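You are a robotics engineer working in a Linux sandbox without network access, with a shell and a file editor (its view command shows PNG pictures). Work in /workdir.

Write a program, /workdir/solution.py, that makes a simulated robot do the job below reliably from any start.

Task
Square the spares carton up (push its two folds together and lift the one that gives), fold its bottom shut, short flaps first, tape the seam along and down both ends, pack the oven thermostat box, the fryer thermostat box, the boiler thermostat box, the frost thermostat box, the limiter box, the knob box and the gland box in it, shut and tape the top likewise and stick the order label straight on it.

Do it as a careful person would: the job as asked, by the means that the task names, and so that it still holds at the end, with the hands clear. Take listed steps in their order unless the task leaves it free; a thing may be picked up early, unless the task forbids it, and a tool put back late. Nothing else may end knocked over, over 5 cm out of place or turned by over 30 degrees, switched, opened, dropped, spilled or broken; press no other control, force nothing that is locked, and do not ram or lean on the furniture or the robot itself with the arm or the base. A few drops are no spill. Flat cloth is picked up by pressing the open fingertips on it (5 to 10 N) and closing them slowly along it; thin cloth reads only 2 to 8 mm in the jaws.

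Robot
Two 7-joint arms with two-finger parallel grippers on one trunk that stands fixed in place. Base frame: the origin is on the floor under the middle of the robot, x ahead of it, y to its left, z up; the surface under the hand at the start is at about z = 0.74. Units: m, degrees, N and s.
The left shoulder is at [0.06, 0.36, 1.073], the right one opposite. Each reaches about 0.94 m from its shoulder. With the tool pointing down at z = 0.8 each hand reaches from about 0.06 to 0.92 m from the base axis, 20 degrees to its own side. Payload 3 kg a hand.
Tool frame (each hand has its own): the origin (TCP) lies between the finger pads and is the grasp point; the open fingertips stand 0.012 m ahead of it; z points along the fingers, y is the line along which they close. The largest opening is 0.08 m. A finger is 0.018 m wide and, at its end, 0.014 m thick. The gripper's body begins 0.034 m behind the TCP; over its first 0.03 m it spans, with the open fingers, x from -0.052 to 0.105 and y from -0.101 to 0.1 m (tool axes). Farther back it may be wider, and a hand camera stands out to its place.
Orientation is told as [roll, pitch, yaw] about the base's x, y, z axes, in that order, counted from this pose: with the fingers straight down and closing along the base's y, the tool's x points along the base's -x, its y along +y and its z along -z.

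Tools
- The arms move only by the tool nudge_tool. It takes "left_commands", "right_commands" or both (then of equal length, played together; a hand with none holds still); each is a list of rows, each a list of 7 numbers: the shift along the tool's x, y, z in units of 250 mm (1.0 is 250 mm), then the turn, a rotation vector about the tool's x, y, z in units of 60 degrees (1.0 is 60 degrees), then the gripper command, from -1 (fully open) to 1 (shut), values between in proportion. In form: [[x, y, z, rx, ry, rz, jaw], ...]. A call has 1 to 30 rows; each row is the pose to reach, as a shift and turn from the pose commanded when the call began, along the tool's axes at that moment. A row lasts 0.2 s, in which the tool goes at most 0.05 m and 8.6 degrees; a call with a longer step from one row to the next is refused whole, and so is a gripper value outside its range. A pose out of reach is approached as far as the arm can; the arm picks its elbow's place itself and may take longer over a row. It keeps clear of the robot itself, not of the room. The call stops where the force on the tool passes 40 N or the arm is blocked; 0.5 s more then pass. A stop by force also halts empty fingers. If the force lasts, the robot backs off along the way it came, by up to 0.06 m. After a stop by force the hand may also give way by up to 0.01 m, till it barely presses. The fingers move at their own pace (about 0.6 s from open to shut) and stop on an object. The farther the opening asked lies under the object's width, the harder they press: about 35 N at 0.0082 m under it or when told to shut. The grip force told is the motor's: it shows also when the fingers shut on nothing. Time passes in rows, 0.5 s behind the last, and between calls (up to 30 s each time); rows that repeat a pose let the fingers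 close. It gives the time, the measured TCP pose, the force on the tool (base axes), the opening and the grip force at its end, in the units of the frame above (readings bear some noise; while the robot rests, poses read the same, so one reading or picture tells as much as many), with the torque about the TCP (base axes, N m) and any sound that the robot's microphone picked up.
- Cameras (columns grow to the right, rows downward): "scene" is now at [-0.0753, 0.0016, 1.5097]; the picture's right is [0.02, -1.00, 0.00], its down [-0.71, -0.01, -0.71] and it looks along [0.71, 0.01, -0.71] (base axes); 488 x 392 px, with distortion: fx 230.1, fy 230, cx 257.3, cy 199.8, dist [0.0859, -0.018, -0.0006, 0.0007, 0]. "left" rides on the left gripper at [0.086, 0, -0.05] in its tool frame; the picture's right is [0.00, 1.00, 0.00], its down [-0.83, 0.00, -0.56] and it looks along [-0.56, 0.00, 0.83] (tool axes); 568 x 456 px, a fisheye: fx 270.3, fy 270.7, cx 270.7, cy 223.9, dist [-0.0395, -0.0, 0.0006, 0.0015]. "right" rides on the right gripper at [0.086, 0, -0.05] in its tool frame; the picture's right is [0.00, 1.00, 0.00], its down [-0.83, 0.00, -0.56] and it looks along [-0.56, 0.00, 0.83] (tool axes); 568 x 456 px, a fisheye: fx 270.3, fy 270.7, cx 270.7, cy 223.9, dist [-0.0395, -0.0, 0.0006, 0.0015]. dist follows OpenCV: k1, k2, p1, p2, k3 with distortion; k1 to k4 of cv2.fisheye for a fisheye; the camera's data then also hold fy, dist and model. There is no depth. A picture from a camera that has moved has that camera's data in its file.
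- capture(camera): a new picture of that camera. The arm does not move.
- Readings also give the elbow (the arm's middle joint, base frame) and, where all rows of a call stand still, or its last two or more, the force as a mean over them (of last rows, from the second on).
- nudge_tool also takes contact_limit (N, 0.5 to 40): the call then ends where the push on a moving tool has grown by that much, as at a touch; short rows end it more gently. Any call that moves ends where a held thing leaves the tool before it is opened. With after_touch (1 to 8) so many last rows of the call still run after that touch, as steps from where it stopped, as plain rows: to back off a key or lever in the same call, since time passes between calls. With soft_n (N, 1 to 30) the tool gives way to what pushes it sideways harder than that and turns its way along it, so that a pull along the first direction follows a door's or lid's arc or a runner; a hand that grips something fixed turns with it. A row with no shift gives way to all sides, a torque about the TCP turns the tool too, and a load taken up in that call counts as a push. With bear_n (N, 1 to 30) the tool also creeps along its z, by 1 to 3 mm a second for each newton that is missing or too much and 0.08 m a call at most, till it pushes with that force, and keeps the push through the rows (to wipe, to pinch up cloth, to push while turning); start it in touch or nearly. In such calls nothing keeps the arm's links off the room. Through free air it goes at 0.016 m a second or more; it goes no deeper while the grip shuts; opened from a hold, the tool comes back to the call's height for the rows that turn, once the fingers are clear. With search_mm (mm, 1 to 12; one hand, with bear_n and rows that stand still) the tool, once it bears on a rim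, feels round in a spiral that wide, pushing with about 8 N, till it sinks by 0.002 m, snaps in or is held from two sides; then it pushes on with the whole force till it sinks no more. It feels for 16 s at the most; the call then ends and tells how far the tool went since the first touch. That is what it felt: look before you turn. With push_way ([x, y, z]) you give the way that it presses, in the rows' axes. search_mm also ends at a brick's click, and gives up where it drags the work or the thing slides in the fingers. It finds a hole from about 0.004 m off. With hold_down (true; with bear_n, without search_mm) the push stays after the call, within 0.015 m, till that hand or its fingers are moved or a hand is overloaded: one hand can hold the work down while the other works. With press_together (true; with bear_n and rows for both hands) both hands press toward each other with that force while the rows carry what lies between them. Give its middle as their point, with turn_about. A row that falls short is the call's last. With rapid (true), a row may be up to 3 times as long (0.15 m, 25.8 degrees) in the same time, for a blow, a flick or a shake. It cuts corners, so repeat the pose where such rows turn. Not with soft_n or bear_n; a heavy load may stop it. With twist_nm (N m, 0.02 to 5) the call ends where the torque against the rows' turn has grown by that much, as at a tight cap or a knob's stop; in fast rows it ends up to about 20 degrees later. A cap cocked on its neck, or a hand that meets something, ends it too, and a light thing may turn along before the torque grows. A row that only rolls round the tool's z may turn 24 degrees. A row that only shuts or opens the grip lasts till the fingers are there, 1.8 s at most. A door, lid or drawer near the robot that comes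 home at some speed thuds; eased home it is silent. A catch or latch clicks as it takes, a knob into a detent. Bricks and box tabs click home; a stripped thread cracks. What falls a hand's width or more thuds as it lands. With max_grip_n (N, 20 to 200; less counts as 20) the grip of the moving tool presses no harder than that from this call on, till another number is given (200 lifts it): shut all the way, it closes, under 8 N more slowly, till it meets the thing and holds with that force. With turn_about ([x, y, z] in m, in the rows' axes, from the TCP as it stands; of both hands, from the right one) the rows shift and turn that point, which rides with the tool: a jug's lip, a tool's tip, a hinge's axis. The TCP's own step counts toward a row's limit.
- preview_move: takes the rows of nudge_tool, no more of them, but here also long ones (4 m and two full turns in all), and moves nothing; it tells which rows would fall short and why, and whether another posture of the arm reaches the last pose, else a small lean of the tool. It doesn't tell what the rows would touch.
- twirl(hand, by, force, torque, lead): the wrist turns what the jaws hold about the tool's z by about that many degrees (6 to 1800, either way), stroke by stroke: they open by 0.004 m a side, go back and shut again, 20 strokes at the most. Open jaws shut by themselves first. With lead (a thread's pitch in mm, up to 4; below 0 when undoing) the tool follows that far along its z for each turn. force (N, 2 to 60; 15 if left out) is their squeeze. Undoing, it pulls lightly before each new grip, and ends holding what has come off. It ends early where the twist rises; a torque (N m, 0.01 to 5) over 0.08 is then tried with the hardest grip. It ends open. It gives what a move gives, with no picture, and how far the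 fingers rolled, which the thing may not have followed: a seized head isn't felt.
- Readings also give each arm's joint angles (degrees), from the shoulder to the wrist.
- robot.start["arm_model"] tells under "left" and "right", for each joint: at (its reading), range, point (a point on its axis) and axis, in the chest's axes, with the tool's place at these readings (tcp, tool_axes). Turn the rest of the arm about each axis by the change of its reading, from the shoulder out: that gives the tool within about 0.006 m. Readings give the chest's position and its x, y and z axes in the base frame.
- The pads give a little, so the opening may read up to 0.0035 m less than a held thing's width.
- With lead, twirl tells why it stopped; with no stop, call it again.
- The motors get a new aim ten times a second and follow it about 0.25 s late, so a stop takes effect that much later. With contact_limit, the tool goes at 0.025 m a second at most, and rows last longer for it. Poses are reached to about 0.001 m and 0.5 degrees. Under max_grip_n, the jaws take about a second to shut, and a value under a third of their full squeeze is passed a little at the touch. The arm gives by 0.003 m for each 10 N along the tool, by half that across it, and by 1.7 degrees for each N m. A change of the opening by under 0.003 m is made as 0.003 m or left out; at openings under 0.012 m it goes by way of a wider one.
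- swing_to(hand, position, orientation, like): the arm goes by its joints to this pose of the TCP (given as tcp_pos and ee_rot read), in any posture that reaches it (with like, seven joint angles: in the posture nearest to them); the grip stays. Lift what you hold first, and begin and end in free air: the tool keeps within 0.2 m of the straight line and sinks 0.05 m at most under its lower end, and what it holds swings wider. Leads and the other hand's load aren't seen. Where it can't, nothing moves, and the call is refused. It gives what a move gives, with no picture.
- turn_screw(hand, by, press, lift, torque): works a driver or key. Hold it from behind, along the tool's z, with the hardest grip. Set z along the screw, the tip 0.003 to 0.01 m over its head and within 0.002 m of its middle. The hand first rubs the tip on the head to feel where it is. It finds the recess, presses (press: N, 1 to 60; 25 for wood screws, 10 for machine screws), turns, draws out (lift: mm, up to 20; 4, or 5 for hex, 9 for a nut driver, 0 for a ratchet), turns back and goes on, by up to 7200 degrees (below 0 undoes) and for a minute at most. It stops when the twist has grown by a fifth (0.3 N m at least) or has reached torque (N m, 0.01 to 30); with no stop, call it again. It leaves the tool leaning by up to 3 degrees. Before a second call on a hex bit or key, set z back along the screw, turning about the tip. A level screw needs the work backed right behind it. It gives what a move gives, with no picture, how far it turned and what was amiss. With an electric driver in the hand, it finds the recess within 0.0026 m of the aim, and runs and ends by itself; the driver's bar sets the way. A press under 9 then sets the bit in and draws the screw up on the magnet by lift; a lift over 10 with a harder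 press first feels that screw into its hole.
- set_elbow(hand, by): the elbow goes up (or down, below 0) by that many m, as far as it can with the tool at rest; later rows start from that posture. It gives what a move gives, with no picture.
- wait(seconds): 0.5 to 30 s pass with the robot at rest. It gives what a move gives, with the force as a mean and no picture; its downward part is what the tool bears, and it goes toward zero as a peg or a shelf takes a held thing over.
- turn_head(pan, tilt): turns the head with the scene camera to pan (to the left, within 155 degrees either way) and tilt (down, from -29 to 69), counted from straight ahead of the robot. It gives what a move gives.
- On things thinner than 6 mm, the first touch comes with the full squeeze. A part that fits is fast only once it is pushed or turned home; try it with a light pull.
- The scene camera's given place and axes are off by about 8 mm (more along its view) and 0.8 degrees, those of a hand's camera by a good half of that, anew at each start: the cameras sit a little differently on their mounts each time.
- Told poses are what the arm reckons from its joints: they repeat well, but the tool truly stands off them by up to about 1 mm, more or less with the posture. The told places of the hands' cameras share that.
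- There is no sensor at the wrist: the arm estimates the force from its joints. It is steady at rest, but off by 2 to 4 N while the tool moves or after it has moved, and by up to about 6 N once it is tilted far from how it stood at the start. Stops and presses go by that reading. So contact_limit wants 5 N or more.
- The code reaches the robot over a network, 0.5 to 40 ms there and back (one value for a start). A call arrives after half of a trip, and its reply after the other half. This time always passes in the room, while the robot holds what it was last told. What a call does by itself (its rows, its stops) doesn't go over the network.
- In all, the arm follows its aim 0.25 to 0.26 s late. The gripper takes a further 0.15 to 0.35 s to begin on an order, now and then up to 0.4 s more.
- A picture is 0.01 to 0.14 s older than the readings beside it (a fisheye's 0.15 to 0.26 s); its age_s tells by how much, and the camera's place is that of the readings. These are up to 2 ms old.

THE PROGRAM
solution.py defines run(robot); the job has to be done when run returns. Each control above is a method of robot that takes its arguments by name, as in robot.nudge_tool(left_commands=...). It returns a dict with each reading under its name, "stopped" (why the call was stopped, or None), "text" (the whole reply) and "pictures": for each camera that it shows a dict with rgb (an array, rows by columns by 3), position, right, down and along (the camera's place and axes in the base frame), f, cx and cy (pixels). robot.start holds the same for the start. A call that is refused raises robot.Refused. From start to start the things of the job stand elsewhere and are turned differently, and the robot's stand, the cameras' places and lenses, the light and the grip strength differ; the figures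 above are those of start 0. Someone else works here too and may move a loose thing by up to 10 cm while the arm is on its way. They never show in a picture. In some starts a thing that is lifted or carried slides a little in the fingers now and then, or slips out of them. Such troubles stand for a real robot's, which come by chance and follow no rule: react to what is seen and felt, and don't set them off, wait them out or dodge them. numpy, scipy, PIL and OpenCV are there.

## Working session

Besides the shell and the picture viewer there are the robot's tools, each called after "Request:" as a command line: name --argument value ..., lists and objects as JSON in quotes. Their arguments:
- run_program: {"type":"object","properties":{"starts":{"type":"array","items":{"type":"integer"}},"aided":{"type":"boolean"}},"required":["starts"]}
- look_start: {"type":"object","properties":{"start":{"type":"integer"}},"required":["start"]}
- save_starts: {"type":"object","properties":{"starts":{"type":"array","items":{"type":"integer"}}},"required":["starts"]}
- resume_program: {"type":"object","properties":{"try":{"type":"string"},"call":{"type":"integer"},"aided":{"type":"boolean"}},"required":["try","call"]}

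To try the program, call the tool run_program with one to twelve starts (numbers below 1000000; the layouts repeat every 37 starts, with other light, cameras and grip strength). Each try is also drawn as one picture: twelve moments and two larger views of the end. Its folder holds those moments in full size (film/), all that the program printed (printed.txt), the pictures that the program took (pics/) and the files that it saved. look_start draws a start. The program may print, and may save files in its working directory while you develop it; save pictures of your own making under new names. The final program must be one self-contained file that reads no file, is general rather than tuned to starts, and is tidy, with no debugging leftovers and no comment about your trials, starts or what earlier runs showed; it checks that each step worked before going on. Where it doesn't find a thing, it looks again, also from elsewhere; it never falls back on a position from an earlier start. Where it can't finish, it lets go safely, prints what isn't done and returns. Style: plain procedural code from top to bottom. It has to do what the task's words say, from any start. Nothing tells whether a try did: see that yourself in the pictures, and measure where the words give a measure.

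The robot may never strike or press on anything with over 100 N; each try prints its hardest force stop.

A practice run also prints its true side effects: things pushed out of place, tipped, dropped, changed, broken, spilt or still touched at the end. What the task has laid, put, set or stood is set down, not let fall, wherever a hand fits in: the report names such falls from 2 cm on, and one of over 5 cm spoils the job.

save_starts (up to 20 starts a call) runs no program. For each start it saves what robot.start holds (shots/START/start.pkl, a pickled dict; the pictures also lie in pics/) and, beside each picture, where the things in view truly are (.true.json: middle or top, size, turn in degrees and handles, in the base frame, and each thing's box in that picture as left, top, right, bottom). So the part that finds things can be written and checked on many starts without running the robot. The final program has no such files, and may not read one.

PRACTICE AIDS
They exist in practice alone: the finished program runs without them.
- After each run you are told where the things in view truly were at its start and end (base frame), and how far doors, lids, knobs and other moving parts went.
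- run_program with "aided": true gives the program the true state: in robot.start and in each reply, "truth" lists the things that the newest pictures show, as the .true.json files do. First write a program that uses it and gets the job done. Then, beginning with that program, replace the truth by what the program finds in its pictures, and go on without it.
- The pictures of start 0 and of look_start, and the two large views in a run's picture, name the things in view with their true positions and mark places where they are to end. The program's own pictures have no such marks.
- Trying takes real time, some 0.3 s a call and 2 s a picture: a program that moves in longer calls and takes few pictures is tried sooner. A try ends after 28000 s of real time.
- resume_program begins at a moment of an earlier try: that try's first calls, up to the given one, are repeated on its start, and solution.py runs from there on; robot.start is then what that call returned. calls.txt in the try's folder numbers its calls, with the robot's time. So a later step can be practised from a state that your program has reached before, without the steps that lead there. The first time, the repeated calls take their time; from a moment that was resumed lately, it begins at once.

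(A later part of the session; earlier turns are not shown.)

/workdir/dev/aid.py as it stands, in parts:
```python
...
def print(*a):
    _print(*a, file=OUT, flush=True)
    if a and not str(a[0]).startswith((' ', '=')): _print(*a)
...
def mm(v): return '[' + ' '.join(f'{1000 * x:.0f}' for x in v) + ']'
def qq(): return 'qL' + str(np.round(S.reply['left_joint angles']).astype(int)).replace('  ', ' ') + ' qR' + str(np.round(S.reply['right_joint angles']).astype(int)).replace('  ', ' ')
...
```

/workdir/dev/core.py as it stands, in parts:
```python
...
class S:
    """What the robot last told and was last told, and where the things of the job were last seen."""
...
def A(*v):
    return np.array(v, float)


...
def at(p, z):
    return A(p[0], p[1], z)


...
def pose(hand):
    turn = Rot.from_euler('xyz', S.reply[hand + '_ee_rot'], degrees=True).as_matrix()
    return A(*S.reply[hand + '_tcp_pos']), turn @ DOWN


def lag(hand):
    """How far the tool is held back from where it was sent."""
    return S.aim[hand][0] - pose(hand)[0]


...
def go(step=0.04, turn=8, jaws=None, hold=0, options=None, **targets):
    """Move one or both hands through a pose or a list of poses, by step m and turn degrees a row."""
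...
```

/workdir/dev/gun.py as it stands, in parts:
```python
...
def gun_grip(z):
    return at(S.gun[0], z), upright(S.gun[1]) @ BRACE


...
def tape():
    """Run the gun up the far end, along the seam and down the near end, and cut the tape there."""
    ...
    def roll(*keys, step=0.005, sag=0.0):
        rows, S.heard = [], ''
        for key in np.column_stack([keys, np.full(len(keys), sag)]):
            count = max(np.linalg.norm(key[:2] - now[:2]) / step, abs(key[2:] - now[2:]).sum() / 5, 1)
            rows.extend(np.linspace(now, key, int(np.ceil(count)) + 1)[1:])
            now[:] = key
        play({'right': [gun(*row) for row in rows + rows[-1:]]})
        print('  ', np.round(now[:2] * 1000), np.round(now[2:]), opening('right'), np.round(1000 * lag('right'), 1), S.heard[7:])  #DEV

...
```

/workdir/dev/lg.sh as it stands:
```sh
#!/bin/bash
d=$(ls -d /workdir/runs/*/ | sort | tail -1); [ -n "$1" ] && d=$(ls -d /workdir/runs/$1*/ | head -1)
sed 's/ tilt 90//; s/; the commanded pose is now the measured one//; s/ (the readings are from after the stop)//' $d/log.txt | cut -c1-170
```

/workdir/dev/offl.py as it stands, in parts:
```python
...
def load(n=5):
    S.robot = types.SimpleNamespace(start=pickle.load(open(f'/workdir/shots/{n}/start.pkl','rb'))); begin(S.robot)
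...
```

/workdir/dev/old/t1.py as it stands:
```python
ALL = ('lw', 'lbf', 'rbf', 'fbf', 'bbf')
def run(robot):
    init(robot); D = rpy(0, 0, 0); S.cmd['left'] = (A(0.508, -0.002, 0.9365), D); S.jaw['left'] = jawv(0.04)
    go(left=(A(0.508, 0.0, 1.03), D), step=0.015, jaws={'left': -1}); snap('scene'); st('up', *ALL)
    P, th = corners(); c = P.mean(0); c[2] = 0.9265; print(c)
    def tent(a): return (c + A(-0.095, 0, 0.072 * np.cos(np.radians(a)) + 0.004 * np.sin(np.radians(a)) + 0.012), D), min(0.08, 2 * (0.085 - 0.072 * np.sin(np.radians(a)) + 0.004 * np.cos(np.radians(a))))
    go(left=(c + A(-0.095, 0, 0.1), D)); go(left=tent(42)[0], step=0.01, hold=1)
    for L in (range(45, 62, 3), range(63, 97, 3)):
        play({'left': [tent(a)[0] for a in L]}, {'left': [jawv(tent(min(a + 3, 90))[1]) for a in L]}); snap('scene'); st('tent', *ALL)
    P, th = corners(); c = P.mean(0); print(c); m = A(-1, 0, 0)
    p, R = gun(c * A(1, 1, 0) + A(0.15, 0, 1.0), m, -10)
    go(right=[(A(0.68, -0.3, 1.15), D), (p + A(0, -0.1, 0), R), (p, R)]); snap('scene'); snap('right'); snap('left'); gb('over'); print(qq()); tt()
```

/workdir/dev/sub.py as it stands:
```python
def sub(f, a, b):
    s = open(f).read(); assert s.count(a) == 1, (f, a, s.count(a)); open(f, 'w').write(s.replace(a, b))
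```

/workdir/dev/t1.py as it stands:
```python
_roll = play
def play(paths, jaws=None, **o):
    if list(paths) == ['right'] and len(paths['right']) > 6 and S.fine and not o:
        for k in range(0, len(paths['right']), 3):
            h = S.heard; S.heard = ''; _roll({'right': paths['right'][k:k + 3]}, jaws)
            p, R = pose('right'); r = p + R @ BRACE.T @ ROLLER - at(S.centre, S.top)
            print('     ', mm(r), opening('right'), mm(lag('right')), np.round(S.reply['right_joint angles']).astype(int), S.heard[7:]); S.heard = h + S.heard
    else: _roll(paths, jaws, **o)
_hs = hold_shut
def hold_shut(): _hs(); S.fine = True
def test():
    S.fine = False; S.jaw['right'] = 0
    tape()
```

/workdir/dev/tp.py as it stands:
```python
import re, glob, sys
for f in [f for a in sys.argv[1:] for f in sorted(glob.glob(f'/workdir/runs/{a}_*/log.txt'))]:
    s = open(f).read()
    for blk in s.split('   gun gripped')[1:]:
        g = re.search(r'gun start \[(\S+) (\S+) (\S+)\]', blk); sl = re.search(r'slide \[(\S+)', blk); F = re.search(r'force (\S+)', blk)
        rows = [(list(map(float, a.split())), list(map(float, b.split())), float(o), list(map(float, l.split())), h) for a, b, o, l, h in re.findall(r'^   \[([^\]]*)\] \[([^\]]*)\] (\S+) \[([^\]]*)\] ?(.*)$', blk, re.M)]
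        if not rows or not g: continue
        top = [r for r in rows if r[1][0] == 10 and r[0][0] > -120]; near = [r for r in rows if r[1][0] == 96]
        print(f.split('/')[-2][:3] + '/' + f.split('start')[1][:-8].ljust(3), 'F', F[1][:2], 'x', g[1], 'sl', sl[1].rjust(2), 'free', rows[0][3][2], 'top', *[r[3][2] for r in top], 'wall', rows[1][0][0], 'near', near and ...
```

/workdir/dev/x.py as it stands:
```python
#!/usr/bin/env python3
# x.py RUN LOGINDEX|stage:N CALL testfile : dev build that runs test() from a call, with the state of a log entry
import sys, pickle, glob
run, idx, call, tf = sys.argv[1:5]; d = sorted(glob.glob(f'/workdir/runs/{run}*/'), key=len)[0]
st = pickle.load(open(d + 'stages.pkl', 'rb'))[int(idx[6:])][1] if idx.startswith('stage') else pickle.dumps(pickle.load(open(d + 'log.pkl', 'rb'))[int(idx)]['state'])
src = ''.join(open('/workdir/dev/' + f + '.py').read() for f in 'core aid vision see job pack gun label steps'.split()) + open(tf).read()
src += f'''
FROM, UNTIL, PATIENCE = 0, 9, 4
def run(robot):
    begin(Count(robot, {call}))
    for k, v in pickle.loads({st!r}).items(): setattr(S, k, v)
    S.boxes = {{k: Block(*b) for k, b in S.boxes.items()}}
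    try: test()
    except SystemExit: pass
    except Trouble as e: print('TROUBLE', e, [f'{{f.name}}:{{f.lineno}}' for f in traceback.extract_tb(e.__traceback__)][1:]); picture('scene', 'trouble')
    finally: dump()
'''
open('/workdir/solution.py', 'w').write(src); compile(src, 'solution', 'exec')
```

```bash
cd /workdir/dev; ./x.py 098_start35 93 424 t1.py; python3 tp.py 095 098
```

```text
095/1   F 36 x -41 sl -1 free -0.1 top -4.5 -4.5 wall 116.0 near -134.0 cut 40 last 40.0
095/1   F 36 x -40 sl  0 free 0.4 top -4.1 -4.3 wall 116.0 near -134.0 cut 3 62 40 last 40.0
095/2   F 20 x -42 sl  2 free 0.1 top -6.1 -5.9 wall 116.0 near -138.0 cut 40 last 40.0
095/2   F 20 x -41 sl  2 free -0.3 top -4.9 -5.1 wall 116.0 near -134.0 cut 3 62 40 last 40.0
095/4   F 21 x -43 sl -2 free -1.3 top -6.7 -6.6 wall 116.0 near -138.0 cut 40 last 40.0
095/4   F 20 x -43 sl -1 free -0.9 top -6.1 -5.8 wall 116.0 near -138.0 cut 3 62 40 last 40.0
095/6   F 19 x -40 sl  1 free 0.1 top -4.5 -4.4 wall 116.0 near -134.0 cut 40 last 40.0
098/11  F 33 x -41 sl -2 free -0.3 top -4.7 -4.7 wall 116.0 near -133.0 cut 40 last 40.0
098/11  F 33 x -41 sl  1 free 1.1 top -4.6 -4.6 wall 116.0 near -133.0 cut 3 62 40 last 40.0
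098/12  F 31 x -42 sl -0 free 0.5 top -5.4 -4.9 wall 116.0 near -136.0 cut 62 40 last 40.0
098/12  F 31 x -41 sl -1 free -17.6 top -0.1 -1.6 wall 116.0 near -138.0 cut 10 10 96 last 35.0
098/12  F 30 x -42 sl -1 free 0.9 top -4.7 -4.3 wall 116.0 near -133.0 cut 3 62 40 last 40.0
098/13  F 44 x -40 sl  1 free -0.0 top -3.1 -3.2 wall 116.0 near -134.0 cut 62 40 last 40.0
098/13  F 43 x -40 sl  0 free 0.7 top -2.9 -2.9 wall 116.0 near -133.0 cut 3 62 40 last 40.0
098/15  F 32 x -38 sl  4 free 0.2 top -5.8 -5.9 wall 116.0 near -138.0 cut 62 40 last 40.0
098/15  F 32 x -39 sl  1 free 0.6 top -2.6 -2.5 wall 116.0 near -132.0 cut 3 62 40 last 40.0
098/16  F 24 x -40 sl  3 free 0.1 top -5.3 -6.3 wall 116.0 near -138.0 cut 40 last 40.0
098/16  F 24 x -39 sl  1 free 0.3 top -3.1 -2.7 wall 116.0 near -134.0 cut 3 62 40 last 40.0
098/24  F 34 x -39 sl  1 free -2.6 top -3.0 -2.6 wall 116.0 near -132.0 cut 10 40 last 40.0
098/24  F 34 x -38 sl  1 free -2.4 top -2.5 -2.0 wall 116.0 near [] cut 10 last 3.0
098/24  F 33 x -38 sl  1 free -2.4 top -2.5 -2.0 wall 116.0 near -132.0 cut 10 40 last 40.0
098/35  F 28 x -40 sl  1 free 0.9 top -3.8 -3.8 wall 116.0 near -134.0 cut 40 last 40.0
098/35  F 29 x -40 sl  1 free 1.0 top -4.4 -4.2 wall 116.0 near -136.0 cut 3 62 40 last 40.0
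098/6   F 20 x -40 sl  1 free 0.2 top -4.3 -4.1 wall 116.0 near -134.0 cut 40 last 40.0
098/6   F 19 x -40 sl  1 free -0.6 top -4.1 -4.2 wall 116.0 near -134.0 cut 3 62 40 last 40.0
098/7   F 35 x -41 sl  1 free 0.2 top -4.8 -5.0 wall 116.0 near -136.0 cut 40 last 40.0
098/7   F 34 x -42 sl -2 free -0.3 top -6.3 -6.2 wall 116.0 near -136.0 cut 3 62 40 last 40.0
098/9   F 21 x -41 sl -1 free -0.4 top -4.6 -4.5 wall 116.0 near -134.0 cut 40 last 40.0
```

Request:
resume_program --try "098_start35" --call 424 --aided true

```text
start 35: the program ran to its end; ended at 908 s after 63 calls; force stops 0; side effects: sp gun is still touched; picture: runs/100_start35/film.png
truly, at the start (base frame, m): spares carton middle [0.611, 0.015, 0.742], turned -91.0 degrees; oven thermostat box middle [0.578, 0.217, 0.76], turned -100.0 degrees; spares carton inside top [0.567, 0.016, 0.828], turned -91.0 degrees; fryer thermostat box middle [0.836, -0.003, 0.76], turned -151.0 degrees; boiler thermostat box middle [0.714, 0.224, 0.76], turned -65.0 degrees; frost thermostat box middle [0.826, 0.375, 0.76], turned -76.0 degrees; limiter box middle [0.855, 0.223, 0.758], turned 41.0 degrees; knob box middle [0.569, 0.301, 0.761], turned -54.0 degrees; gland box middle [0.857, 0.123, 0.755], turned -82.0 degrees; order label middle [0.727, -0.574, 0.815], turned -79.0 degrees; spares carton back bottom flap middle [0.515, -0.153, 0.752], turned to 0.0 degrees (shut 90.0, open 0.0); spares carton back wall middle [0.609, -0.155, 0.752], turned to 178.0 degrees (shut 90.0, open 0.0); spares carton front bottom flap middle [0.518, 0.016, 0.742], turned to 0.0 degrees (shut 90.0, open 0.0); spares carton left bottom flap middle [0.522, 0.052, 0.749], turned to 0.0 degrees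 (shut 90.0, open 0.0); spares carton back top flap middle [0.703, -0.156, 0.752], turned to 0.0 degrees (shut 90.0, open 0.0); spares carton left wall middle [0.612, 0.05, 0.749], turned to 2.0 degrees (shut 90.0, open 0.0)
truly, at the end (base frame, m): spares carton middle [0.636, 0.076, 0.792], turned 0.0 degrees; order label middle [0.727, -0.574, 0.815], turned -79.0 degrees; spares carton front top flap middle [0.636, 0.033, 0.843], turned to 90.3 degrees (shut 90.0, open 0.0); red tape gun middle [0.5, -0.009, 1.02], turned -8.0 degrees; spares carton left top flap middle [0.557, -0.011, 0.839], turned to 90.0 degrees (shut 90.0, open 0.0); spares carton back top flap middle [0.636, -0.055, 0.843], turned to 90.2 degrees (shut 90.0, open 0.0); spares carton right top flap middle [0.714, -0.011, 0.839], turned to 90.0 degrees (shut 90.0, open 0.0); spares carton left wall middle [0.514, -0.012, 0.792], turned to 89.9 degrees (shut 90.0, open 0.0); spares carton back wall middle [0.636, -0.098, 0.792], turned to 90.1 degrees (shut 90.0, open 0.0); spares carton right wall middle [0.758, -0.011, 0.792], turned to 89.9 degrees (shut 90.0, open 0.0); carton leaflet middle [1.021, -0.007, 0.873], turned -85.0 degrees
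truly, parts that move: spares carton back bottom flap turns from 90 (shut) to 0 (open) degrees: 0 at the start, 0 to 90.3 on the way, 90 at the end; spares carton back wall turns from 90 (shut) to 0 (open) degrees: 178 at the start, 45 to 178 on the way, 90.1 at the end; spares carton front bottom flap turns from 90 (shut) to 0 (open) degrees: 0 at the start, 0 to 90.3 on the way, 90 at the end; spares carton left bottom flap turns from 90 (shut) to 0 (open) degrees: 0 at the start, 0 to 99.3 on the way, 89.7 at the end; spares carton back top flap turns from 90 (shut) to 0 (open) degrees: 0 at the start, -25.1 to 90.3 on the way, 90.2 at the end; spares carton left wall turns from 90 (shut) to 0 (open) degrees: 2 at the start, 2 to 135 on the way, 89.9 at the end; spares carton left top flap turns from 90 (shut) to 0 (open) degrees: 0 at the start, 0 to 99.6 on the way, 90 at the end; spares carton front top flap turns from 90 (shut) to 0 (open) degrees: 0 at the start, -24.6 to 90.3 on the way, 90.3 at the end
```

```bash
cd /workdir/dev; cat ../runs/100_start35/log.txt | cut -c1-130
```

```text
   slide [0 1] 0.79
   gun start [-40 18 -1] -20.0 89 0.022
      [154 -2 -3] 0.022 [1 -0 -0] [ 6 54 14 61 68 64 69] 
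      [154 -2 -54] 0.022 [-0 -0 -0] [ 6 58 14 60 68 63 66] 
      [154 -1 -54] 0.022 [0 -1 0] [ 6 58 14 60 68 63 66] 
   [154. -54.] [3. 0.] 0.022 [ 0.1 -0.7  0.1] 
      [145 -2 -54] 0.022 [0 -0 -0] [ 6 56 14 64 69 62 64] 
      [137 -1 -54] 0.022 [-0 -1 -0] [ 5 54 15 68 70 61 63] 
      [133 -1 -54] 0.022 [-1 -0 -1] [ 5 52 15 71 71 60 60] 
      [128 -1 -54] 0.0222 [-2 0 -1] [ 4 50 16 74 72 59 58] rip
      [125 -1 -54] 0.0225 [-3 -0 -1] [ 4 50 16 75 72 59 58] 
   [116. -54.] [3. 0.] 0.0225 [-2.6 -0.1 -0.8] rip
      [124 -2 -40] 0.0227 [-2 0 -0] [ 4 48 16 75 71 60 59] snap, rip
      [124 -2 -27] 0.0227 [-2 0 -0] [ 4 47 16 75 71 60 60] rip
      [124 -2 -13] 0.0227 [-1 0 -1] [ 4 46 16 76 71 60 61] rip
      [123 -2 -8] 0.0227 [-1 0 -0] [ 4 45 16 76 71 60 62] 
   [116.  -8.] [3. 0.] 0.0227 [-1.3  0.3 -0.4] snap, ripheard: ripheard: rip
      [119 -1 5] 0.0227 [-0 -0 -0] [ 4 44 16 75 70 61 64] 
      [115 -1 12] 0.022 [1 -0 -1] [ 4 41 17 81 72 59 59] rip
      [107 -1 12] 0.022 [0 -0 -4] [ 2 36 18 88 75 57 52] 
      [94 -0 12] 0.022 [-1 -0 -4] [ 2 34 19 91 77 56 51] rip
      [80 -0 12] 0.022 [-0 -0 -4] [ 2 32 19 95 78 56 49] 
      [67 -0 12] 0.022 [-1 -0 -4] [ 1 30 20 98 79 55 48] rip
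      [57 -0 12] 0.022 [-1 0 -4] [  1  28  20 100  80  55  47] rip
   [54.  8.] [10.  0.] 0.022 [-0.8  0.2 -4.1] ripheard: ripheard: ripheard: rip
      [22 1 12] 0.022 [-0 -0 -4] [  0  23  21 107  84  54  44] rip
      [-11 0 12] 0.022 [-0 0 -4] [  0  18  22 114  87  54  41] rip
      [-45 1 12] 0.022 [-1 0 -4] [  0  14  23 121  90  54  39] rip
      [-79 2 12] 0.022 [-0 0 -4] [  0   9  24 127  94  55  37] 
      [-113 2 12] 0.022 [-1 -0 -4] [  0   4  25 132  97  55  35] rip
      [-113 2 12] 0.022 [-1 0 -4] [  0   4  25 132  97  55  35] 
   [-116.    8.] [10.  0.] 0.022 [-0.7  0.1 -4.1] ripheard: ripheard: ripheard: rip
      [-136 1 14] 0.022 [1 -0 1] [  1   0  25 136  98  56  36] 
      [-143 2 11] 0.022 [1 0 1] [  2  -6  27 143 107  55  22] 
      [-143 2 11] 0.022 [0 -0 -0] [  5 -12  29 152 120  54   1] 
      [-144 2 8] 0.022 [1 0 0] [  7 -13  32 159 134  58 -23] 
      [-143 2 6] 0.022 [1 -0 0] [  7  -9  35 164 145  65 -47] 
      [-143 2 2] 0.022 [0 -0 1] [  6   4  35 166 149  75 -74] 
      [-143 1 0] 0.022 [1 1 1] [   6   21   29  164  144   86 -100] 
      [-142 2 -0] 0.022 [-0 0 1] [   7   26   26  162  141   89 -108] 
   [-142.    1.] [96.  0.] 0.022 [-0.2  0.5  0.9] 
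   [-142.   -6.] [96.  0.] 0.022 [0.6 0.2 1.5] 
   [-138.   -6.] [96.  0.] 0.022 [0.2 0.  1.4] 
   [-136.   -6.] [96.  0.] 0.022 [1.7 0.4 1. ] rip
      [-138 2 -24] 0.022 [2 1 1] [   8   32   23  159  138   90 -110] rip
      [-138 3 -38] 0.022 [2 0 1] [   9   36   22  157  137   91 -112] 
      [-138 3 -53] 0.022 [2 0 1] [   9   39   20  155  136   92 -113] rip
      [-138 3 -53] 0.022 [2 1 1] [   9   39   20  155  135   92 -113] 
   [-136.  -51.] [96.  0.] 0.022 [1.9 0.5 1.3] ripheard: rip
      [-138 2 -54] 0.022 [2 0 1] [  5  25  28 160 142  81 -92] snap, rip
      [-138 2 -54] 0.022 [1 0 1] [  3  11  34 161 143  71 -67] 
      [-138 2 -54] 0.022 [0 0 1] [  2   7  34 160 142  67 -58] 
   [-137.  -53.] [62.  0.] 0.022 [0.5 0.2 0.6] snap, rip
   [-137.  -54.] [48.  0.] 0.022 [0.9 0.4 0.9] 
   [-137.  -54.] [44.  0.] 0.022 [ 0.4 -0.3  0.6] 
   [-137.  -55.] [40.  0.] 0.022 [ 0.9 -0.   0.9] snap
      [-160 3 -56] 0.022 [1 -0 1] [  2  -2  34 156 131  58 -21] 
      [-184 2 -55] 0.022 [1 0 1] [  4  -5  35 159 135  59 -21] 
      [-184 2 -55] 0.022 [0 0 1] [  3  -5  35 159 135  59 -21] 
   [-184.  -55.] [40.  0.] 0.022 [0.3 0.2 1. ] 
      [-177 3 -18] 0.022 [1 0 0] [  2  -9  32 152 119  56   7] 
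      [-170 2 18] 0.022 [0 0 0] [  0  -7  28 143 104  56  32] 
      [-169 3 29] 0.022 [1 0 1] [  0  -6  28 140 100  57  39] 
   [-169.   30.] [8. 0.] 0.022 [0.7 0.  0.8] 
   taped F [-0 0 -0] [0 -1 -6] lag [0 -1 0] [0 -0 1] th=90 ltf=90 rtf=90 ftf=90 btf=90 [636 -11 748] 0.0
```

```bash
cd /workdir/dev; ./x.py 098_start9 33 149 t1.py; python3 -c "
import pickle; s=pickle.load(open('/workdir/shots/0/start.pkl','rb')); print(s['arm_model']['right']['range'])"
```

```text
[[-164.0, 164.0], [-99.0, 99.0], [-164.0, 164.0], [6.0, 174.0], [-164.0, 164.0], [-33.0, 179.0], [-209.0, 119.0]]
```

Request:
resume_program --try "098_start9" --call 149 --aided true

```text
start 9: the program ran to its end; ended at 423 s after 62 calls; force stops 0; side effects: sp gun is still touched; picture: runs/101_start9/film.png
truly, at the start (base frame, m): oven thermostat box middle [0.585, 0.365, 0.76], turned -88.0 degrees; spares carton inside top [0.64, 0.17, 0.828], turned -90.0 degrees; fryer thermostat box middle [0.874, 0.353, 0.76], turned 77.0 degrees; boiler thermostat box middle [0.817, 0.541, 0.76], turned -103.0 degrees; frost thermostat box middle [0.67, 0.356, 0.76], turned 0.0 degrees; limiter box middle [0.746, 0.362, 0.758], turned -169.0 degrees; knob box middle [0.66, 0.555, 0.761], turned -121.0 degrees; gland box middle [0.878, 0.272, 0.755], turned 179.0 degrees; order label middle [0.725, -0.385, 0.815], turned -90.0 degrees; spares carton back bottom flap middle [0.591, 0.0, 0.752], turned to 0.0 degrees (shut 90.0, open 0.0); spares carton back wall middle [0.685, 0.0, 0.752], turned to 178.0 degrees (shut 90.0, open 0.0); spares carton front bottom flap middle [0.591, 0.17, 0.742], turned to 0.0 degrees (shut 90.0, open 0.0); spares carton left bottom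 flap middle [0.595, 0.205, 0.749], turned to 0.0 degrees (shut 90.0, open 0.0); spares carton left wall middle [0.685, 0.205, 0.749], turned to 2.0 degrees (shut 90.0, open 0.0); spares carton back top flap middle [0.779, 0.0, 0.752], turned to 0.0 degrees (shut 90.0, open 0.0); red tape gun middle [0.704, -0.225, 0.769], turned 0.0 degrees
truly, at the end (base frame, m): spares carton middle [0.638, -0.021, 0.876], turned 1.0 degrees; oven thermostat box middle [0.585, 0.365, 0.76], turned -88.0 degrees; fryer thermostat box middle [0.745, 0.632, 0.76], turned 0.0 degrees; boiler thermostat box middle [0.817, 0.541, 0.76], turned -103.0 degrees; frost thermostat box middle [0.565, 0.634, 0.76], turned -180.0 degrees; limiter box middle [0.746, 0.362, 0.758], turned -169.0 degrees; knob box middle [0.66, 0.555, 0.761], turned -121.0 degrees; gland box middle [0.563, 0.492, 0.755], turned 120.0 degrees; order label middle [0.725, -0.385, 0.815], turned -90.0 degrees; spares carton back bottom flap middle [0.634, 0.109, 0.927], turned to 90.3 degrees (shut 90.0, open 0.0); red tape gun middle [0.5, 0.063, 1.104], turned -3.0 degrees; spares carton left bottom flap middle [0.557, 0.064, 0.923], turned to 90.0 degrees (shut 90.0, open 0.0); spares carton back wall middle [0.633, 0.153, 0.876], turned to 90.1 degrees (shut 90.0, open 0.0); spares carton front bottom flap middle [0.637, 0.022, 0.927], turned to 90.2 degrees (shut 90.0, open 0.0); spares carton right bottom flap middle [0.714, 0.068, 0.923], turned to 90.0 degrees (shut 90.0, open 0.0); spares carton left wall middle [0.514, 0.063, 0.876], turned to 89.9 degrees (shut 90.0, open 0.0)
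truly, parts that move: spares carton back bottom flap turns from 90 (shut) to 0 (open) degrees: 0 at the start, 0 to 90.3 on the way, 90.3 at the end; spares carton back wall turns from 90 (shut) to 0 (open) degrees: 178 at the start, 45 to 178 on the way, 90.1 at the end; spares carton front bottom flap turns from 90 (shut) to 0 (open) degrees: 0 at the start, 0 to 90.3 on the way, 90.2 at the end; spares carton left bottom flap turns from 90 (shut) to 0 (open) degrees: 0 at the start, 0 to 99.1 on the way, 90 at the end; spares carton left wall turns from 90 (shut) to 0 (open) degrees: 2 at the start, 2 to 135 on the way, 89.9 at the end; spares carton back top flap turns from 90 (shut) to 0 (open) degrees: 0 at the start, 0 to 2.3 on the way, 0.8 at the end; spares carton left top flap turns from 90 (shut) to 0 (open) degrees: 0 at the start, 0 to 0 on the way, 0 at the end; spares carton front top flap turns from 90 (shut) to 0 (open) degrees: 0 at the start, -8.8 to 1.6 on the way, 0.8 at the end
```

```bash
cd /workdir/dev; tail -n +22 ../runs/101_start9/log.txt | cut -c1-130
```

```text
      [79 3 12] 0.022 [1 1 -4] [ 7 32 22 84 72 53 62] 
      [66 3 12] 0.022 [0 1 -4] [ 7 30 23 88 73 52 60] rip
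      [56 2 12] 0.022 [1 1 -4] [ 6 28 23 90 74 52 59] rip
   [54.  8.] [10.  0.] 0.022 [ 0.6  1.1 -4.4] ripheard: ripheard: ripheard: rip
      [22 1 12] 0.022 [1 1 -4] [ 5 23 24 98 78 51 56] rip
      [-11 -0 12] 0.022 [1 1 -4] [  4  17  26 105  82  50  53] rip
      [-46 -2 12] 0.022 [1 1 -4] [  4  12  27 112  86  50  51] rip
      [-79 -3 12] 0.022 [1 1 -4] [  4   7  28 118  90  51  49] 
      [-113 -4 12] 0.022 [1 1 -4] [  5   2  28 124  93  51  48] rip
      [-113 -4 12] 0.022 [1 1 -4] [  5   2  28 124  93  51  48] 
   [-116.    8.] [10.  0.] 0.022 [ 1.2  0.9 -4.4] ripheard: ripheard: ripheard: rip
      [-135 -5 14] 0.022 [1 0 0] [  5  -2  28 127  95  52  48] 
      [-141 -4 12] 0.022 [1 -0 0] [  7  -8  30 134 104  49  35] 
      [-141 -5 11] 0.022 [0 -0 1] [  9 -15  32 142 117  47  14] 
      [-141 -4 8] 0.022 [-0 -1 2] [ 11 -18  35 149 132  48 -10] 
      [-141 -5 6] 0.022 [-1 -1 1] [ 10 -18  40 155 145  53 -34] 
      [-141 -5 2] 0.022 [-1 -0 2] [  8 -12  44 159 155  62 -59] 
      [-141 -4 -0] 0.022 [-1 -1 2] [  5   3  44 160 156  74 -86] 
      [-141 -4 -0] 0.022 [-1 -1 2] [  5   9  43 160 154  78 -96] 
   [-142.    1.] [96.  0.] 0.022 [-1.2 -1.2  2.1] 
   [-142.   -6.] [96.  0.] 0.022 [-1.3 -1.1  2.3] 
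   [-138.   -6.] [96.  0.] 0.022 [ 0.5 -1.   2.1] rip
      [-138 -3 -23] 0.022 [1 -2 3] [   4   16   42  158  150   79 -101] rip
      [-138 -3 -36] 0.022 [1 -2 2] [   4   20   40  157  149   80 -104] 
      [-138 -3 -52] 0.022 [1 -2 2] [   5   24   38  156  147   81 -106] rip
      [-138 -3 -52] 0.022 [1 -2 2] [   5   24   38  156  147   81 -106] 
   [-138.  -51.] [96.  0.] 0.022 [ 0.6 -1.6  2.2] ripheard: rip
      [-138 -3 -54] 0.022 [0 -1 3] [  1   9  46 158 152  70 -80] 
      [-137 -4 -53] 0.0223 [-1 -2 1] [  1  -4  47 155 150  60 -52] 
      [-137 -5 -53] 0.0223 [-1 -1 2] [  1  -6  46 154 147  57 -44] 
   [-138.  -53.] [62.  0.] 0.0223 [-0.8 -0.7  1.7] 
   [-138.  -54.] [48.  0.] 0.0223 [-0.7 -0.2  1.4] 
   [-138.  -54.] [44.  0.] 0.0223 [-0.3 -1.   0.7] 
   [-138.  -55.] [40.  0.] 0.0223 [-0.8 -0.6  1.1] snap
      [-159 -5 -55] 0.0223 [-1 -1 2] [  3 -11  42 148 130  50  -7] 
      [-182 -6 -55] 0.0223 [-1 -1 1] [  5 -14  43 151 133  50  -6] 
      [-182 -6 -55] 0.0223 [-1 -1 1] [  5 -14  43 151 133  50  -6] 
   [-184.  -55.] [40.  0.] 0.0223 [-0.9 -0.9  1.4] 
      [-176 -6 -19] 0.022 [0 -0 2] [  4 -14  37 143 116  49  21] 
      [-169 -5 17] 0.022 [0 0 1] [  2  -9  34 134 101  52  45] 
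      [-167 -6 29] 0.022 [0 0 1] [  1  -7  33 130  96  53  52] 
   [-169.   30.] [8. 0.] 0.022 [0.3 0.2 0.7] 
   taped F [1 -0 -1] [2 -1 -3] lag [0 0 -2] [-0 -0 1] th=90 lbf=90 rbf=90 fbf=90 bbf=90 [636 66 921] 1.0
```

```bash
cd /workdir/dev; grep -n -E "lag|settle|elbow|aside|TROUBLE|==" ../runs/098_start24/log.txt | cut -c1-170 | head -30; sed -n 100,160p ../runs/098_start24/calls.txt | cut -c1-110 | awk '{$1=$1};1' | tail -32
```

```text
1:== 0 find the things call 0 t 0
2:   settle left [  -7.   39.   41.   74.  -25.   76. -147.] [  21.   32.   -0.   75.    0.   72. -159.]
8:== 1 square the carton up call 32 t 54
24:   elbow left None qL[ -12  29  16 114  34  42 -115] qR[ 9 32 12 107 25 37 -91] [-0 0 1]
25:   elbow left None qL[ -12  30  15 110  68  64 -134] qR[ -9  38  34 104  63  42 -123] [-1 -2 1]
26:   elbow right None qL[ -12  30  15 110  68  64 -134] qR[ -1  35  24 103  69  47 -125] [-1 2 -2]
28:== 2 fold the bottom shut call 103 t 208
40:== 3 tape the bottom call 132 t 272
42:   turned F [-1 0 1] [2 -3 1] lag [-0 1 1] [-0 -2 -2] th=90 lbf=86 rbf=87 fbf=40 bbf=43 [634 70 921] 1.0
45:   aside 0.0
69:   taped F [-3 0 -1] [6 -3 -3] lag [0 1 1] [0 -0 -2] th=90 lbf=90 rbf=90 fbf=90 bbf=90 [635 -18 876] 1.0
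74:   TROUBLE call 194 t 395 [] qL[-23 29 -1 104 65 99 42] qR[-24 24 16 114 71 84 44]
77:   aside 0.0
89:   TROUBLE call 233 t 476 ['tape_seam:1503'] qL[ 1 18 10 123 75 57 47] qR[ -2 15 13 126 -16 22 23]
92:   aside 0.0
116:   taped F [-3 -2 -0] [4 -3 -4] lag [-0 0 2] [-1 0 -2] th=90 lbf=90 rbf=90 fbf=90 bbf=90 [634 67 921] 1.0
118:   settle right [-42.  28.  36. 114.  64.  76.  46.] [-10.  23.  -0. 114.  75.  88.  42.]
122:   TROUBLE call 292 t 597 [] qL[-21 29 -3 104 66 99 42] qR[-10 23  1 114 75 88 42]
129 269.2 s nudge_tool
130 271.7 s nudge_tool
131 271.8 s capture
132 271.8 s capture
133 273.4 s nudge_tool
134 273.5 s capture
135 273.5 s capture
136 275.7 s nudge_tool
137 276.6 s nudge_tool
138 283.2 s nudge_tool
139 285.3 s nudge_tool
140 286.4 s nudge_tool
141 286.4 s capture
142 289.0 s nudge_tool
143 289.1 s capture
144 289.1 s capture
145 294.6 s nudge_tool
146 295.4 s nudge_tool
147 295.4 s capture
148 296.9 s nudge_tool
149 298.4 s nudge_tool
150 301.0 s nudge_tool
151 302.9 s nudge_tool
152 302.9 s capture
153 305.5 s nudge_tool
154 312.0 s nudge_tool
155 312.9 s nudge_tool
156 314.5 s nudge_tool
157 314.5 s capture
158 319.9 s nudge_tool
159 321.4 s nudge_tool
160 325.5 s nudge_tool
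```

```bash
cd /workdir/dev; tail -32 ../runs/098_start9/log.txt | cut -c1-190; grep -h -E "lag" ../runs/09[58]_start*/log.txt | grep -E "turned|flipped|taped" | sed 's/.*lag//; s/th=.*//' | tr -d '[]' | awk '{m=0; for(i=1;i<=6;i++){v=$i<0?-$i:$i; if(v>m)m=v}; h[m]++} END{for(k in h)print k, h[k]}' | sort -n
```

```text
   carton [1 0] 2.1 sk-1 0.75 err [-0 -1] 1.1
   gun [663 -243] 0.2 0.96 err [1 -1] 0.2
   aside 0.0
   gun gripped [-41 18 0] 0.0 0 0.022
   force 21.1
   slide [-1 2] 0.86
   gun start [-41 17 1] -10.0 89 0.022
   [154. -54.] [3. 0.] 0.022 [ 1.6 -0.2 -0.4] 
   [116. -54.] [3. 0.] 0.0232 [-0.5  0.3 -0.8] 
   [116.  -8.] [3. 0.] 0.0232 [-0.8  0.1 -0.5] rip
   [54.  8.] [10.  0.] 0.022 [ 1.1 -0.8 -4.6] rip, rip, rip
   [-116.    8.] [10.  0.] 0.022 [ 1.7  0.  -4.5] rip, rip, rip
   [-142.    1.] [96.  0.] 0.022 [ 1.2 -0.4 -1.5] 
   [-142.   -6.] [96.  0.] 0.022 [ 1.4 -0.5 -1.3] 
   [-138.   -6.] [96.  0.] 0.022 [ 1.6  0.  -1. ] 
   [-136.   -6.] [96.  0.] 0.022 [ 1.6 -0.  -1.6] rip
   [-134.   -6.] [96.  0.] 0.022 [ 3.2 -0.9 -1.1] 
   [-134.  -51.] [96.  0.] 0.022 [ 3.7 -0.5 -1.1] rip
   [-136.  -53.] [62.  0.] 0.0223 [ 1.8 -0.4 -1.1] 
   [-136.  -54.] [48.  0.] 0.0223 [ 1.1 -0.6 -1.1] 
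   [-136.  -54.] [44.  0.] 0.0223 [ 1.5 -0.5 -1.4] 
   [-136.  -55.] [40.  0.] 0.0223 [ 1.7 -0.2 -0.9] snap
   [-184.  -55.] [40.  0.] 0.0223 [ 1.6 -0.  -1.5] 
   [-169.   30.] [8. 0.] 0.022 [ 0.9 -0.1 -0.7] 
   taped F [2 -2 0] [2 0 -5] lag [1 0 0] [1 -0 -1] th=90 lbf=90 rbf=90 fbf=90 bbf=90 [638 -20 876] 1.0
tape_seam: a pose is out of reach
   TROUBLE call 178 t 407 ['tape_seam:1506', 'put_gun_back:1272', 'go:162'] qL[ 1 13 11 124 73 57 51] qR[-44 67 100 105 164 -33 -61]
tape_seam: a pose is out of reach
   TROUBLE call 184 t 413 ['tape_seam:1500', 'bring_to:978', 'find_carton:597', 'stand_back:263', 'both:167', 'go:162'] qL[ -4 11  7 124 70 65 50] qR[-47 67 101 107 163 -33 -61]
tape_seam: a pose is out of reach
   TROUBLE call 189 t 417 ['tape_seam:1500', 'bring_to:978', 'find_carton:597', 'stand_back:263', 'both:167', 'go:162'] qL[ -8 11  4 122 68 73 49] qR[-50 68 102 109 163 -33 -61]
Not done: tape the bottom; turn the carton over; pack the boxes; fold the top shut; tape the top; stick the label on.
0 17
1 53
2 5
```

```bash
cd /workdir/dev; cat sub.py; cp -r . /tmp/dev_ctx_a 2>/dev/null; cat > /tmp/e1.py <<'EOF'
from sub import sub
sub('gun.py', "np.round(1000 * lag('right'), 1), S.heard[7:])  #DEV", "np.round(1000 * lag('right'), 1), S.heard[7:], '|', *np.round(S.reply['right_joint angles']).astype(int))  #DEV")
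EOF
PYTHONPATH=. python3 /tmp/e1.py; cat > t2.py <<'EOF'
def test():
    S.jaw['right'] = 0
    tape()
    print('   ', qq())
    p, R = S.aim['right']
    high = max(p[2], S.top + 0.21)
    for t in [(at(p, high), R), (A(max(p[0], 0.52), S.centre[1] - 0.2, high), R), gun_grip(1.0), gun_grip(0.8)]:
        go(right=t); print('   ', qq())
EOF
./x.py 098_start9 33 149 t2.py
```

```text
def sub(f, a, b):
    s = open(f).read(); assert s.count(a) == 1, (f, a, s.count(a)); open(f, 'w').write(s.replace(a, b))
```

Request:
resume_program --try "098_start9" --call 149 --aided true

```text
start 9: the program ran to its end; ended at 411 s after 30 calls; force stops 0; side effects: sp gun is still touched; picture: runs/102_start9/film.png
truly, at the start (base frame, m): oven thermostat box middle [0.585, 0.365, 0.76], turned -88.0 degrees; spares carton inside top [0.64, 0.17, 0.828], turned -90.0 degrees; fryer thermostat box middle [0.874, 0.353, 0.76], turned 77.0 degrees; boiler thermostat box middle [0.817, 0.541, 0.76], turned -103.0 degrees; frost thermostat box middle [0.67, 0.356, 0.76], turned 0.0 degrees; limiter box middle [0.746, 0.362, 0.758], turned -169.0 degrees; knob box middle [0.66, 0.555, 0.761], turned -121.0 degrees; gland box middle [0.878, 0.272, 0.755], turned 179.0 degrees; order label middle [0.725, -0.385, 0.815], turned -90.0 degrees; spares carton back bottom flap middle [0.591, 0.0, 0.752], turned to 0.0 degrees (shut 90.0, open 0.0); spares carton back wall middle [0.685, 0.0, 0.752], turned to 178.0 degrees (shut 90.0, open 0.0); spares carton front bottom flap middle [0.591, 0.17, 0.742], turned to 0.0 degrees (shut 90.0, open 0.0); spares carton left bottom flap middle [0.595, 0.205, 0.749], turned to 0.0 degrees (shut 90.0, open 0.0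); spares carton left wall middle [0.685, 0.205, 0.749], turned to 2.0 degrees (shut 90.0, open 0.0); spares carton back top flap middle [0.779, 0.0, 0.752], turned to 0.0 degrees (shut 90.0, open 0.0); red tape gun middle [0.704, -0.225, 0.769], turned 0.0 degrees
truly, at the end (base frame, m): spares carton middle [0.638, -0.021, 0.876], turned 1.0 degrees; oven thermostat box middle [0.585, 0.365, 0.76], turned -88.0 degrees; spares carton inside top [0.636, 0.066, 0.921], turned 1.0 degrees; fryer thermostat box middle [0.745, 0.632, 0.76], turned 0.0 degrees; boiler thermostat box middle [0.817, 0.541, 0.76], turned -103.0 degrees; frost thermostat box middle [0.565, 0.634, 0.76], turned -180.0 degrees; limiter box middle [0.746, 0.362, 0.758], turned -169.0 degrees; knob box middle [0.66, 0.555, 0.761], turned -121.0 degrees; gland box middle [0.563, 0.492, 0.755], turned 120.0 degrees; order label middle [0.725, -0.385, 0.815], turned -90.0 degrees; spares carton back bottom flap middle [0.635, 0.11, 0.927], turned to 90.3 degrees (shut 90.0, open 0.0); red tape gun middle [0.708, -0.225, 0.8], turned 0.0 degrees; spares carton left bottom flap middle [0.557, 0.064, 0.923], turned to 90.0 degrees (shut 90.0, open 0.0); spares carton back wall middle [0.634, 0.153, 0.876], turned to 90.1 degrees (shut 90.0, open 0.0); spares carton front bottom flap middle [0.637, 0.023, 0.927], turned to 90.2 degrees (shut 90.0, open 0.0); spares carton right bottom flap middle [0.715, 0.068, 0.923], turned to 90.0 degrees (shut 90.0, open 0.0)
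truly, parts that move: spares carton back bottom flap turns from 90 (shut) to 0 (open) degrees: 0 at the start, 0 to 90.3 on the way, 90.3 at the end; spares carton back wall turns from 90 (shut) to 0 (open) degrees: 178 at the start, 90.1 to 178 on the way, 90.1 at the end; spares carton front bottom flap turns from 90 (shut) to 0 (open) degrees: 0 at the start, 0 to 90.2 on the way, 90.2 at the end; spares carton left bottom flap turns from 90 (shut) to 0 (open) degrees: 0 at the start, 0 to 90 on the way, 90 at the end; spares carton left wall turns from 90 (shut) to 0 (open) degrees: 2 at the start, 2 to 89.9 on the way, 89.9 at the end; spares carton back top flap turns from 90 (shut) to 0 (open) degrees: 0 at the start, 0 to 0 on the way, 0 at the end; spares carton front top flap turns from 90 (shut) to 0 (open) degrees: 0.8 at the start, 0.8 to 0.8 on the way, 0.8 at the end; spares carton right bottom flap turns from 90 (shut) to 0 (open) degrees: 86.9 at the start, 86.9 to 90 on the way, 90 at the end
```

```bash
cd /workdir/dev; ./lg.sh | cut -c1-150
```

```text
   slide [-1 1] 0.79
   gun start [-41 17 1] 0.0 90 0.022
   [154. -54.] [3. 0.] 0.022 [ 0.1  0.6 -2.2]  | 14 64 16 40 60 64 81
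   [116. -54.] [3. 0.] 0.0226 [-1.7  1.8 -2.2]  | 10 50 19 64 66 58 71
   [116.  -8.] [3. 0.] 0.0229 [-1.6  2.4 -2.2] rip | 10 48 18 62 64 59 76
   [54.  8.] [10.  0.] 0.022 [ 1.   1.1 -4.5] rip, rip | 6 28 23 90 74 52 60
   [-116.    8.] [10.  0.] 0.022 [ 0.7  1.  -4.4] rip, rip, rip | 4 2 28 124 93 51 48
   [-142.    1.] [96.  0.] 0.022 [-1.  -0.8  2.2]  | 5 9 44 160 154 77 -95
   [-142.   -6.] [96.  0.] 0.022 [-1.  -0.4  1.8]  | 5 11 43 160 154 78 -97
   [-138.   -6.] [96.  0.] 0.022 [ 0.2 -0.5  1.9]  | 5 11 42 159 153 78 -97
   [-138.  -51.] [96.  0.] 0.022 [ 0.7 -0.7  2.5] rip | 5 24 38 156 148 80 -106
   [-138.  -53.] [62.  0.] 0.022 [ 0.2 -0.3  1. ]  | 1 -6 47 154 147 58 -44
   [-138.  -54.] [48.  0.] 0.022 [0.4 0.1 1.3]  | 1 -9 44 149 135 52 -20
   [-138.  -54.] [44.  0.] 0.022 [ 0.3 -0.4  0.8]  | 1 -8 43 147 131 50 -13
   [-138.  -55.] [40.  0.] 0.0223 [0.  0.3 0.8] snap | 1 -8 42 145 128 50 -7
   [-184.  -55.] [40.  0.] 0.0223 [ 0.3 -0.5  1.6]  | 4 -15 43 151 134 51 -6
   [-169.   30.] [8. 0.] 0.022 [0.6 0.5 0.1]  | 1 -7 33 130 96 53 52
   taped F [1 -1 1] [2 -0 -4] lag [0 -0 -1] [0 0 1] th=90 lbf=90 rbf=90 fbf=90 bbf=90 [638 -21 876] 1.0
    qL[ 1 13 10 124 73 57 52] qR[ 1 -7 33 130 96 53 52]
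    qL[ 1 13 10 124 73 57 51] qR[ 1 -7 33 130 96 53 52]
    qL[ 1 13 10 124 73 57 51] qR[-10 -12 16 135 80 76 50]
    qL[ 1 13 10 124 73 57 51] qR[ -6  9 17 124 -13 28 21]
    qL[ 1 13 10 124 73 57 51] qR[ 4 34  3 122 -36  6 41]
```

```bash
cd /workdir/dev; sed -n 174,180p ../runs/098_start9/calls.txt; cat > t2.py <<'EOF'
def test():
    S.jaw['right'] = 0
    print('   ', qq())
    p, R = S.aim['right']
    high = max(p[2], S.top + 0.21)
    real = globals()['play']
    def fine(paths, jaws=None, **o):
        for k in range(0, len(paths['right']), 30):
            real({'right': paths['right'][k:k + 30]}); print('   ', k, len(paths['right']), mm(pose('right')[0]), qq())
    globals()['play'] = fine
    go(right=[(at(p, high), R), (A(max(p[0], 0.52), S.centre[1] - 0.2, high), R), gun_grip(1.0), gun_grip(0.8)])
EOF
./x.py 098_start9 33 175 t2.py
```

```text
174 402.4 s nudge_tool
175 404.5 s nudge_tool
176 406.0 s nudge_tool
177 406.1 s capture
178 407.3 s nudge_tool
179 407.3 s capture
180 408.4 s nudge_tool
```

Request:
resume_program --try "098_start9" --call 175

```text
start 9: the program ran to its end; ended at 412 s after 2 calls; force stops 0; side effects: sp carton back bottom is still touched; sp gun is still touched; picture: runs/103_start9/film.png
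truly, at the start (base frame, m): oven thermostat box middle [0.585, 0.365, 0.76], turned -88.0 degrees; spares carton inside top [0.64, 0.17, 0.828], turned -90.0 degrees; fryer thermostat box middle [0.874, 0.353, 0.76], turned 77.0 degrees; boiler thermostat box middle [0.817, 0.541, 0.76], turned -103.0 degrees; frost thermostat box middle [0.67, 0.356, 0.76], turned 0.0 degrees; limiter box middle [0.746, 0.362, 0.758], turned -169.0 degrees; knob box middle [0.66, 0.555, 0.761], turned -121.0 degrees; gland box middle [0.878, 0.272, 0.755], turned 179.0 degrees; order label middle [0.725, -0.385, 0.815], turned -90.0 degrees; spares carton back bottom flap middle [0.591, 0.0, 0.752], turned to 0.0 degrees (shut 90.0, open 0.0); spares carton back wall middle [0.685, 0.0, 0.752], turned to 178.0 degrees (shut 90.0, open 0.0); spares carton front bottom flap middle [0.591, 0.17, 0.742], turned to 0.0 degrees (shut 90.0, open 0.0); spares carton left bottom flap middle [0.595, 0.205, 0.749], turned to 0.0 degrees (shut 90.0, open 0.0); spares carton left wall middle [0.685, 0.205, 0.749], turned to 2.0 degrees (shut 90.0, open 0.0); spares carton back top flap middle [0.779, 0.0, 0.752], turned to 0.0 degrees (shut 90.0, open 0.0); red tape gun middle [0.704, -0.225, 0.769], turned 0.0 degrees
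truly, at the end (base frame, m): spares carton middle [0.637, -0.019, 0.876], turned 1.0 degrees; oven thermostat box middle [0.585, 0.365, 0.76], turned -88.0 degrees; spares carton inside top [0.635, 0.068, 0.921], turned 1.0 degrees; fryer thermostat box middle [0.745, 0.632, 0.76], turned 0.0 degrees; boiler thermostat box middle [0.817, 0.541, 0.76], turned -103.0 degrees; frost thermostat box middle [0.565, 0.634, 0.76], turned -180.0 degrees; limiter box middle [0.746, 0.362, 0.758], turned -169.0 degrees; knob box middle [0.66, 0.555, 0.761], turned -121.0 degrees; gland box middle [0.563, 0.492, 0.755], turned 120.0 degrees; order label middle [0.725, -0.385, 0.815], turned -90.0 degrees; spares carton back bottom flap middle [0.634, 0.111, 0.927], turned to 90.3 degrees (shut 90.0, open 0.0); red tape gun middle [0.706, -0.224, 0.798], turned 0.0 degrees; spares carton left bottom flap middle [0.556, 0.066, 0.923], turned to 90.0 degrees (shut 90.0, open 0.0); spares carton back wall middle [0.633, 0.154, 0.876], turned to 90.1 degrees (shut 90.0, open 0.0); spares carton front bottom flap middle [0.636, 0.024, 0.927], turned to 90.2 degrees (shut 90.0, open 0.0); spares carton left wall middle [0.513, 0.065, 0.876], turned to 89.9 degrees (shut 90.0, open 0.0)
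truly, parts that move: spares carton back bottom flap turns from 90 (shut) to 0 (open) degrees: 0 at the start, 0 to 90.3 on the way, 90.3 at the end; spares carton back wall turns from 90 (shut) to 0 (open) degrees: 178 at the start, 90.1 to 178 on the way, 90.1 at the end; spares carton front bottom flap turns from 90 (shut) to 0 (open) degrees: 0 at the start, 0 to 90.3 on the way, 90.2 at the end; spares carton left bottom flap turns from 90 (shut) to 0 (open) degrees: 0 at the start, 0 to 90 on the way, 90 at the end; spares carton left wall turns from 90 (shut) to 0 (open) degrees: 2 at the start, 2 to 89.9 on the way, 89.9 at the end; spares carton back top flap turns from 90 (shut) to 0 (open) degrees: 0 at the start, 0 to 0 on the way, 0 at the end; spares carton front top flap turns from 90 (shut) to 0 (open) degrees: 0.8 at the start, 0.8 to 0.8 on the way, 0.8 at the end; spares carton right bottom flap turns from 90 (shut) to 0 (open) degrees: 86.9 at the start, 86.9 to 90 on the way, 90 at the end
```

```bash
cd /workdir/dev; ./lg.sh | cut -c1-150
```

```text
    qL[ 1 18 11 123 76 56 46] qR[-88 10 126 130 88 42 53]
    0 31 [663 -242 838] qL[ 1 18 11 123 76 56 46] qR[-130 -35 146 122  48  15 -22]
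    30 31 [663 -242 799] qL[ 1 18 11 123 76 56 46] qR[-130 -42 147 118  62  15 -32]
```

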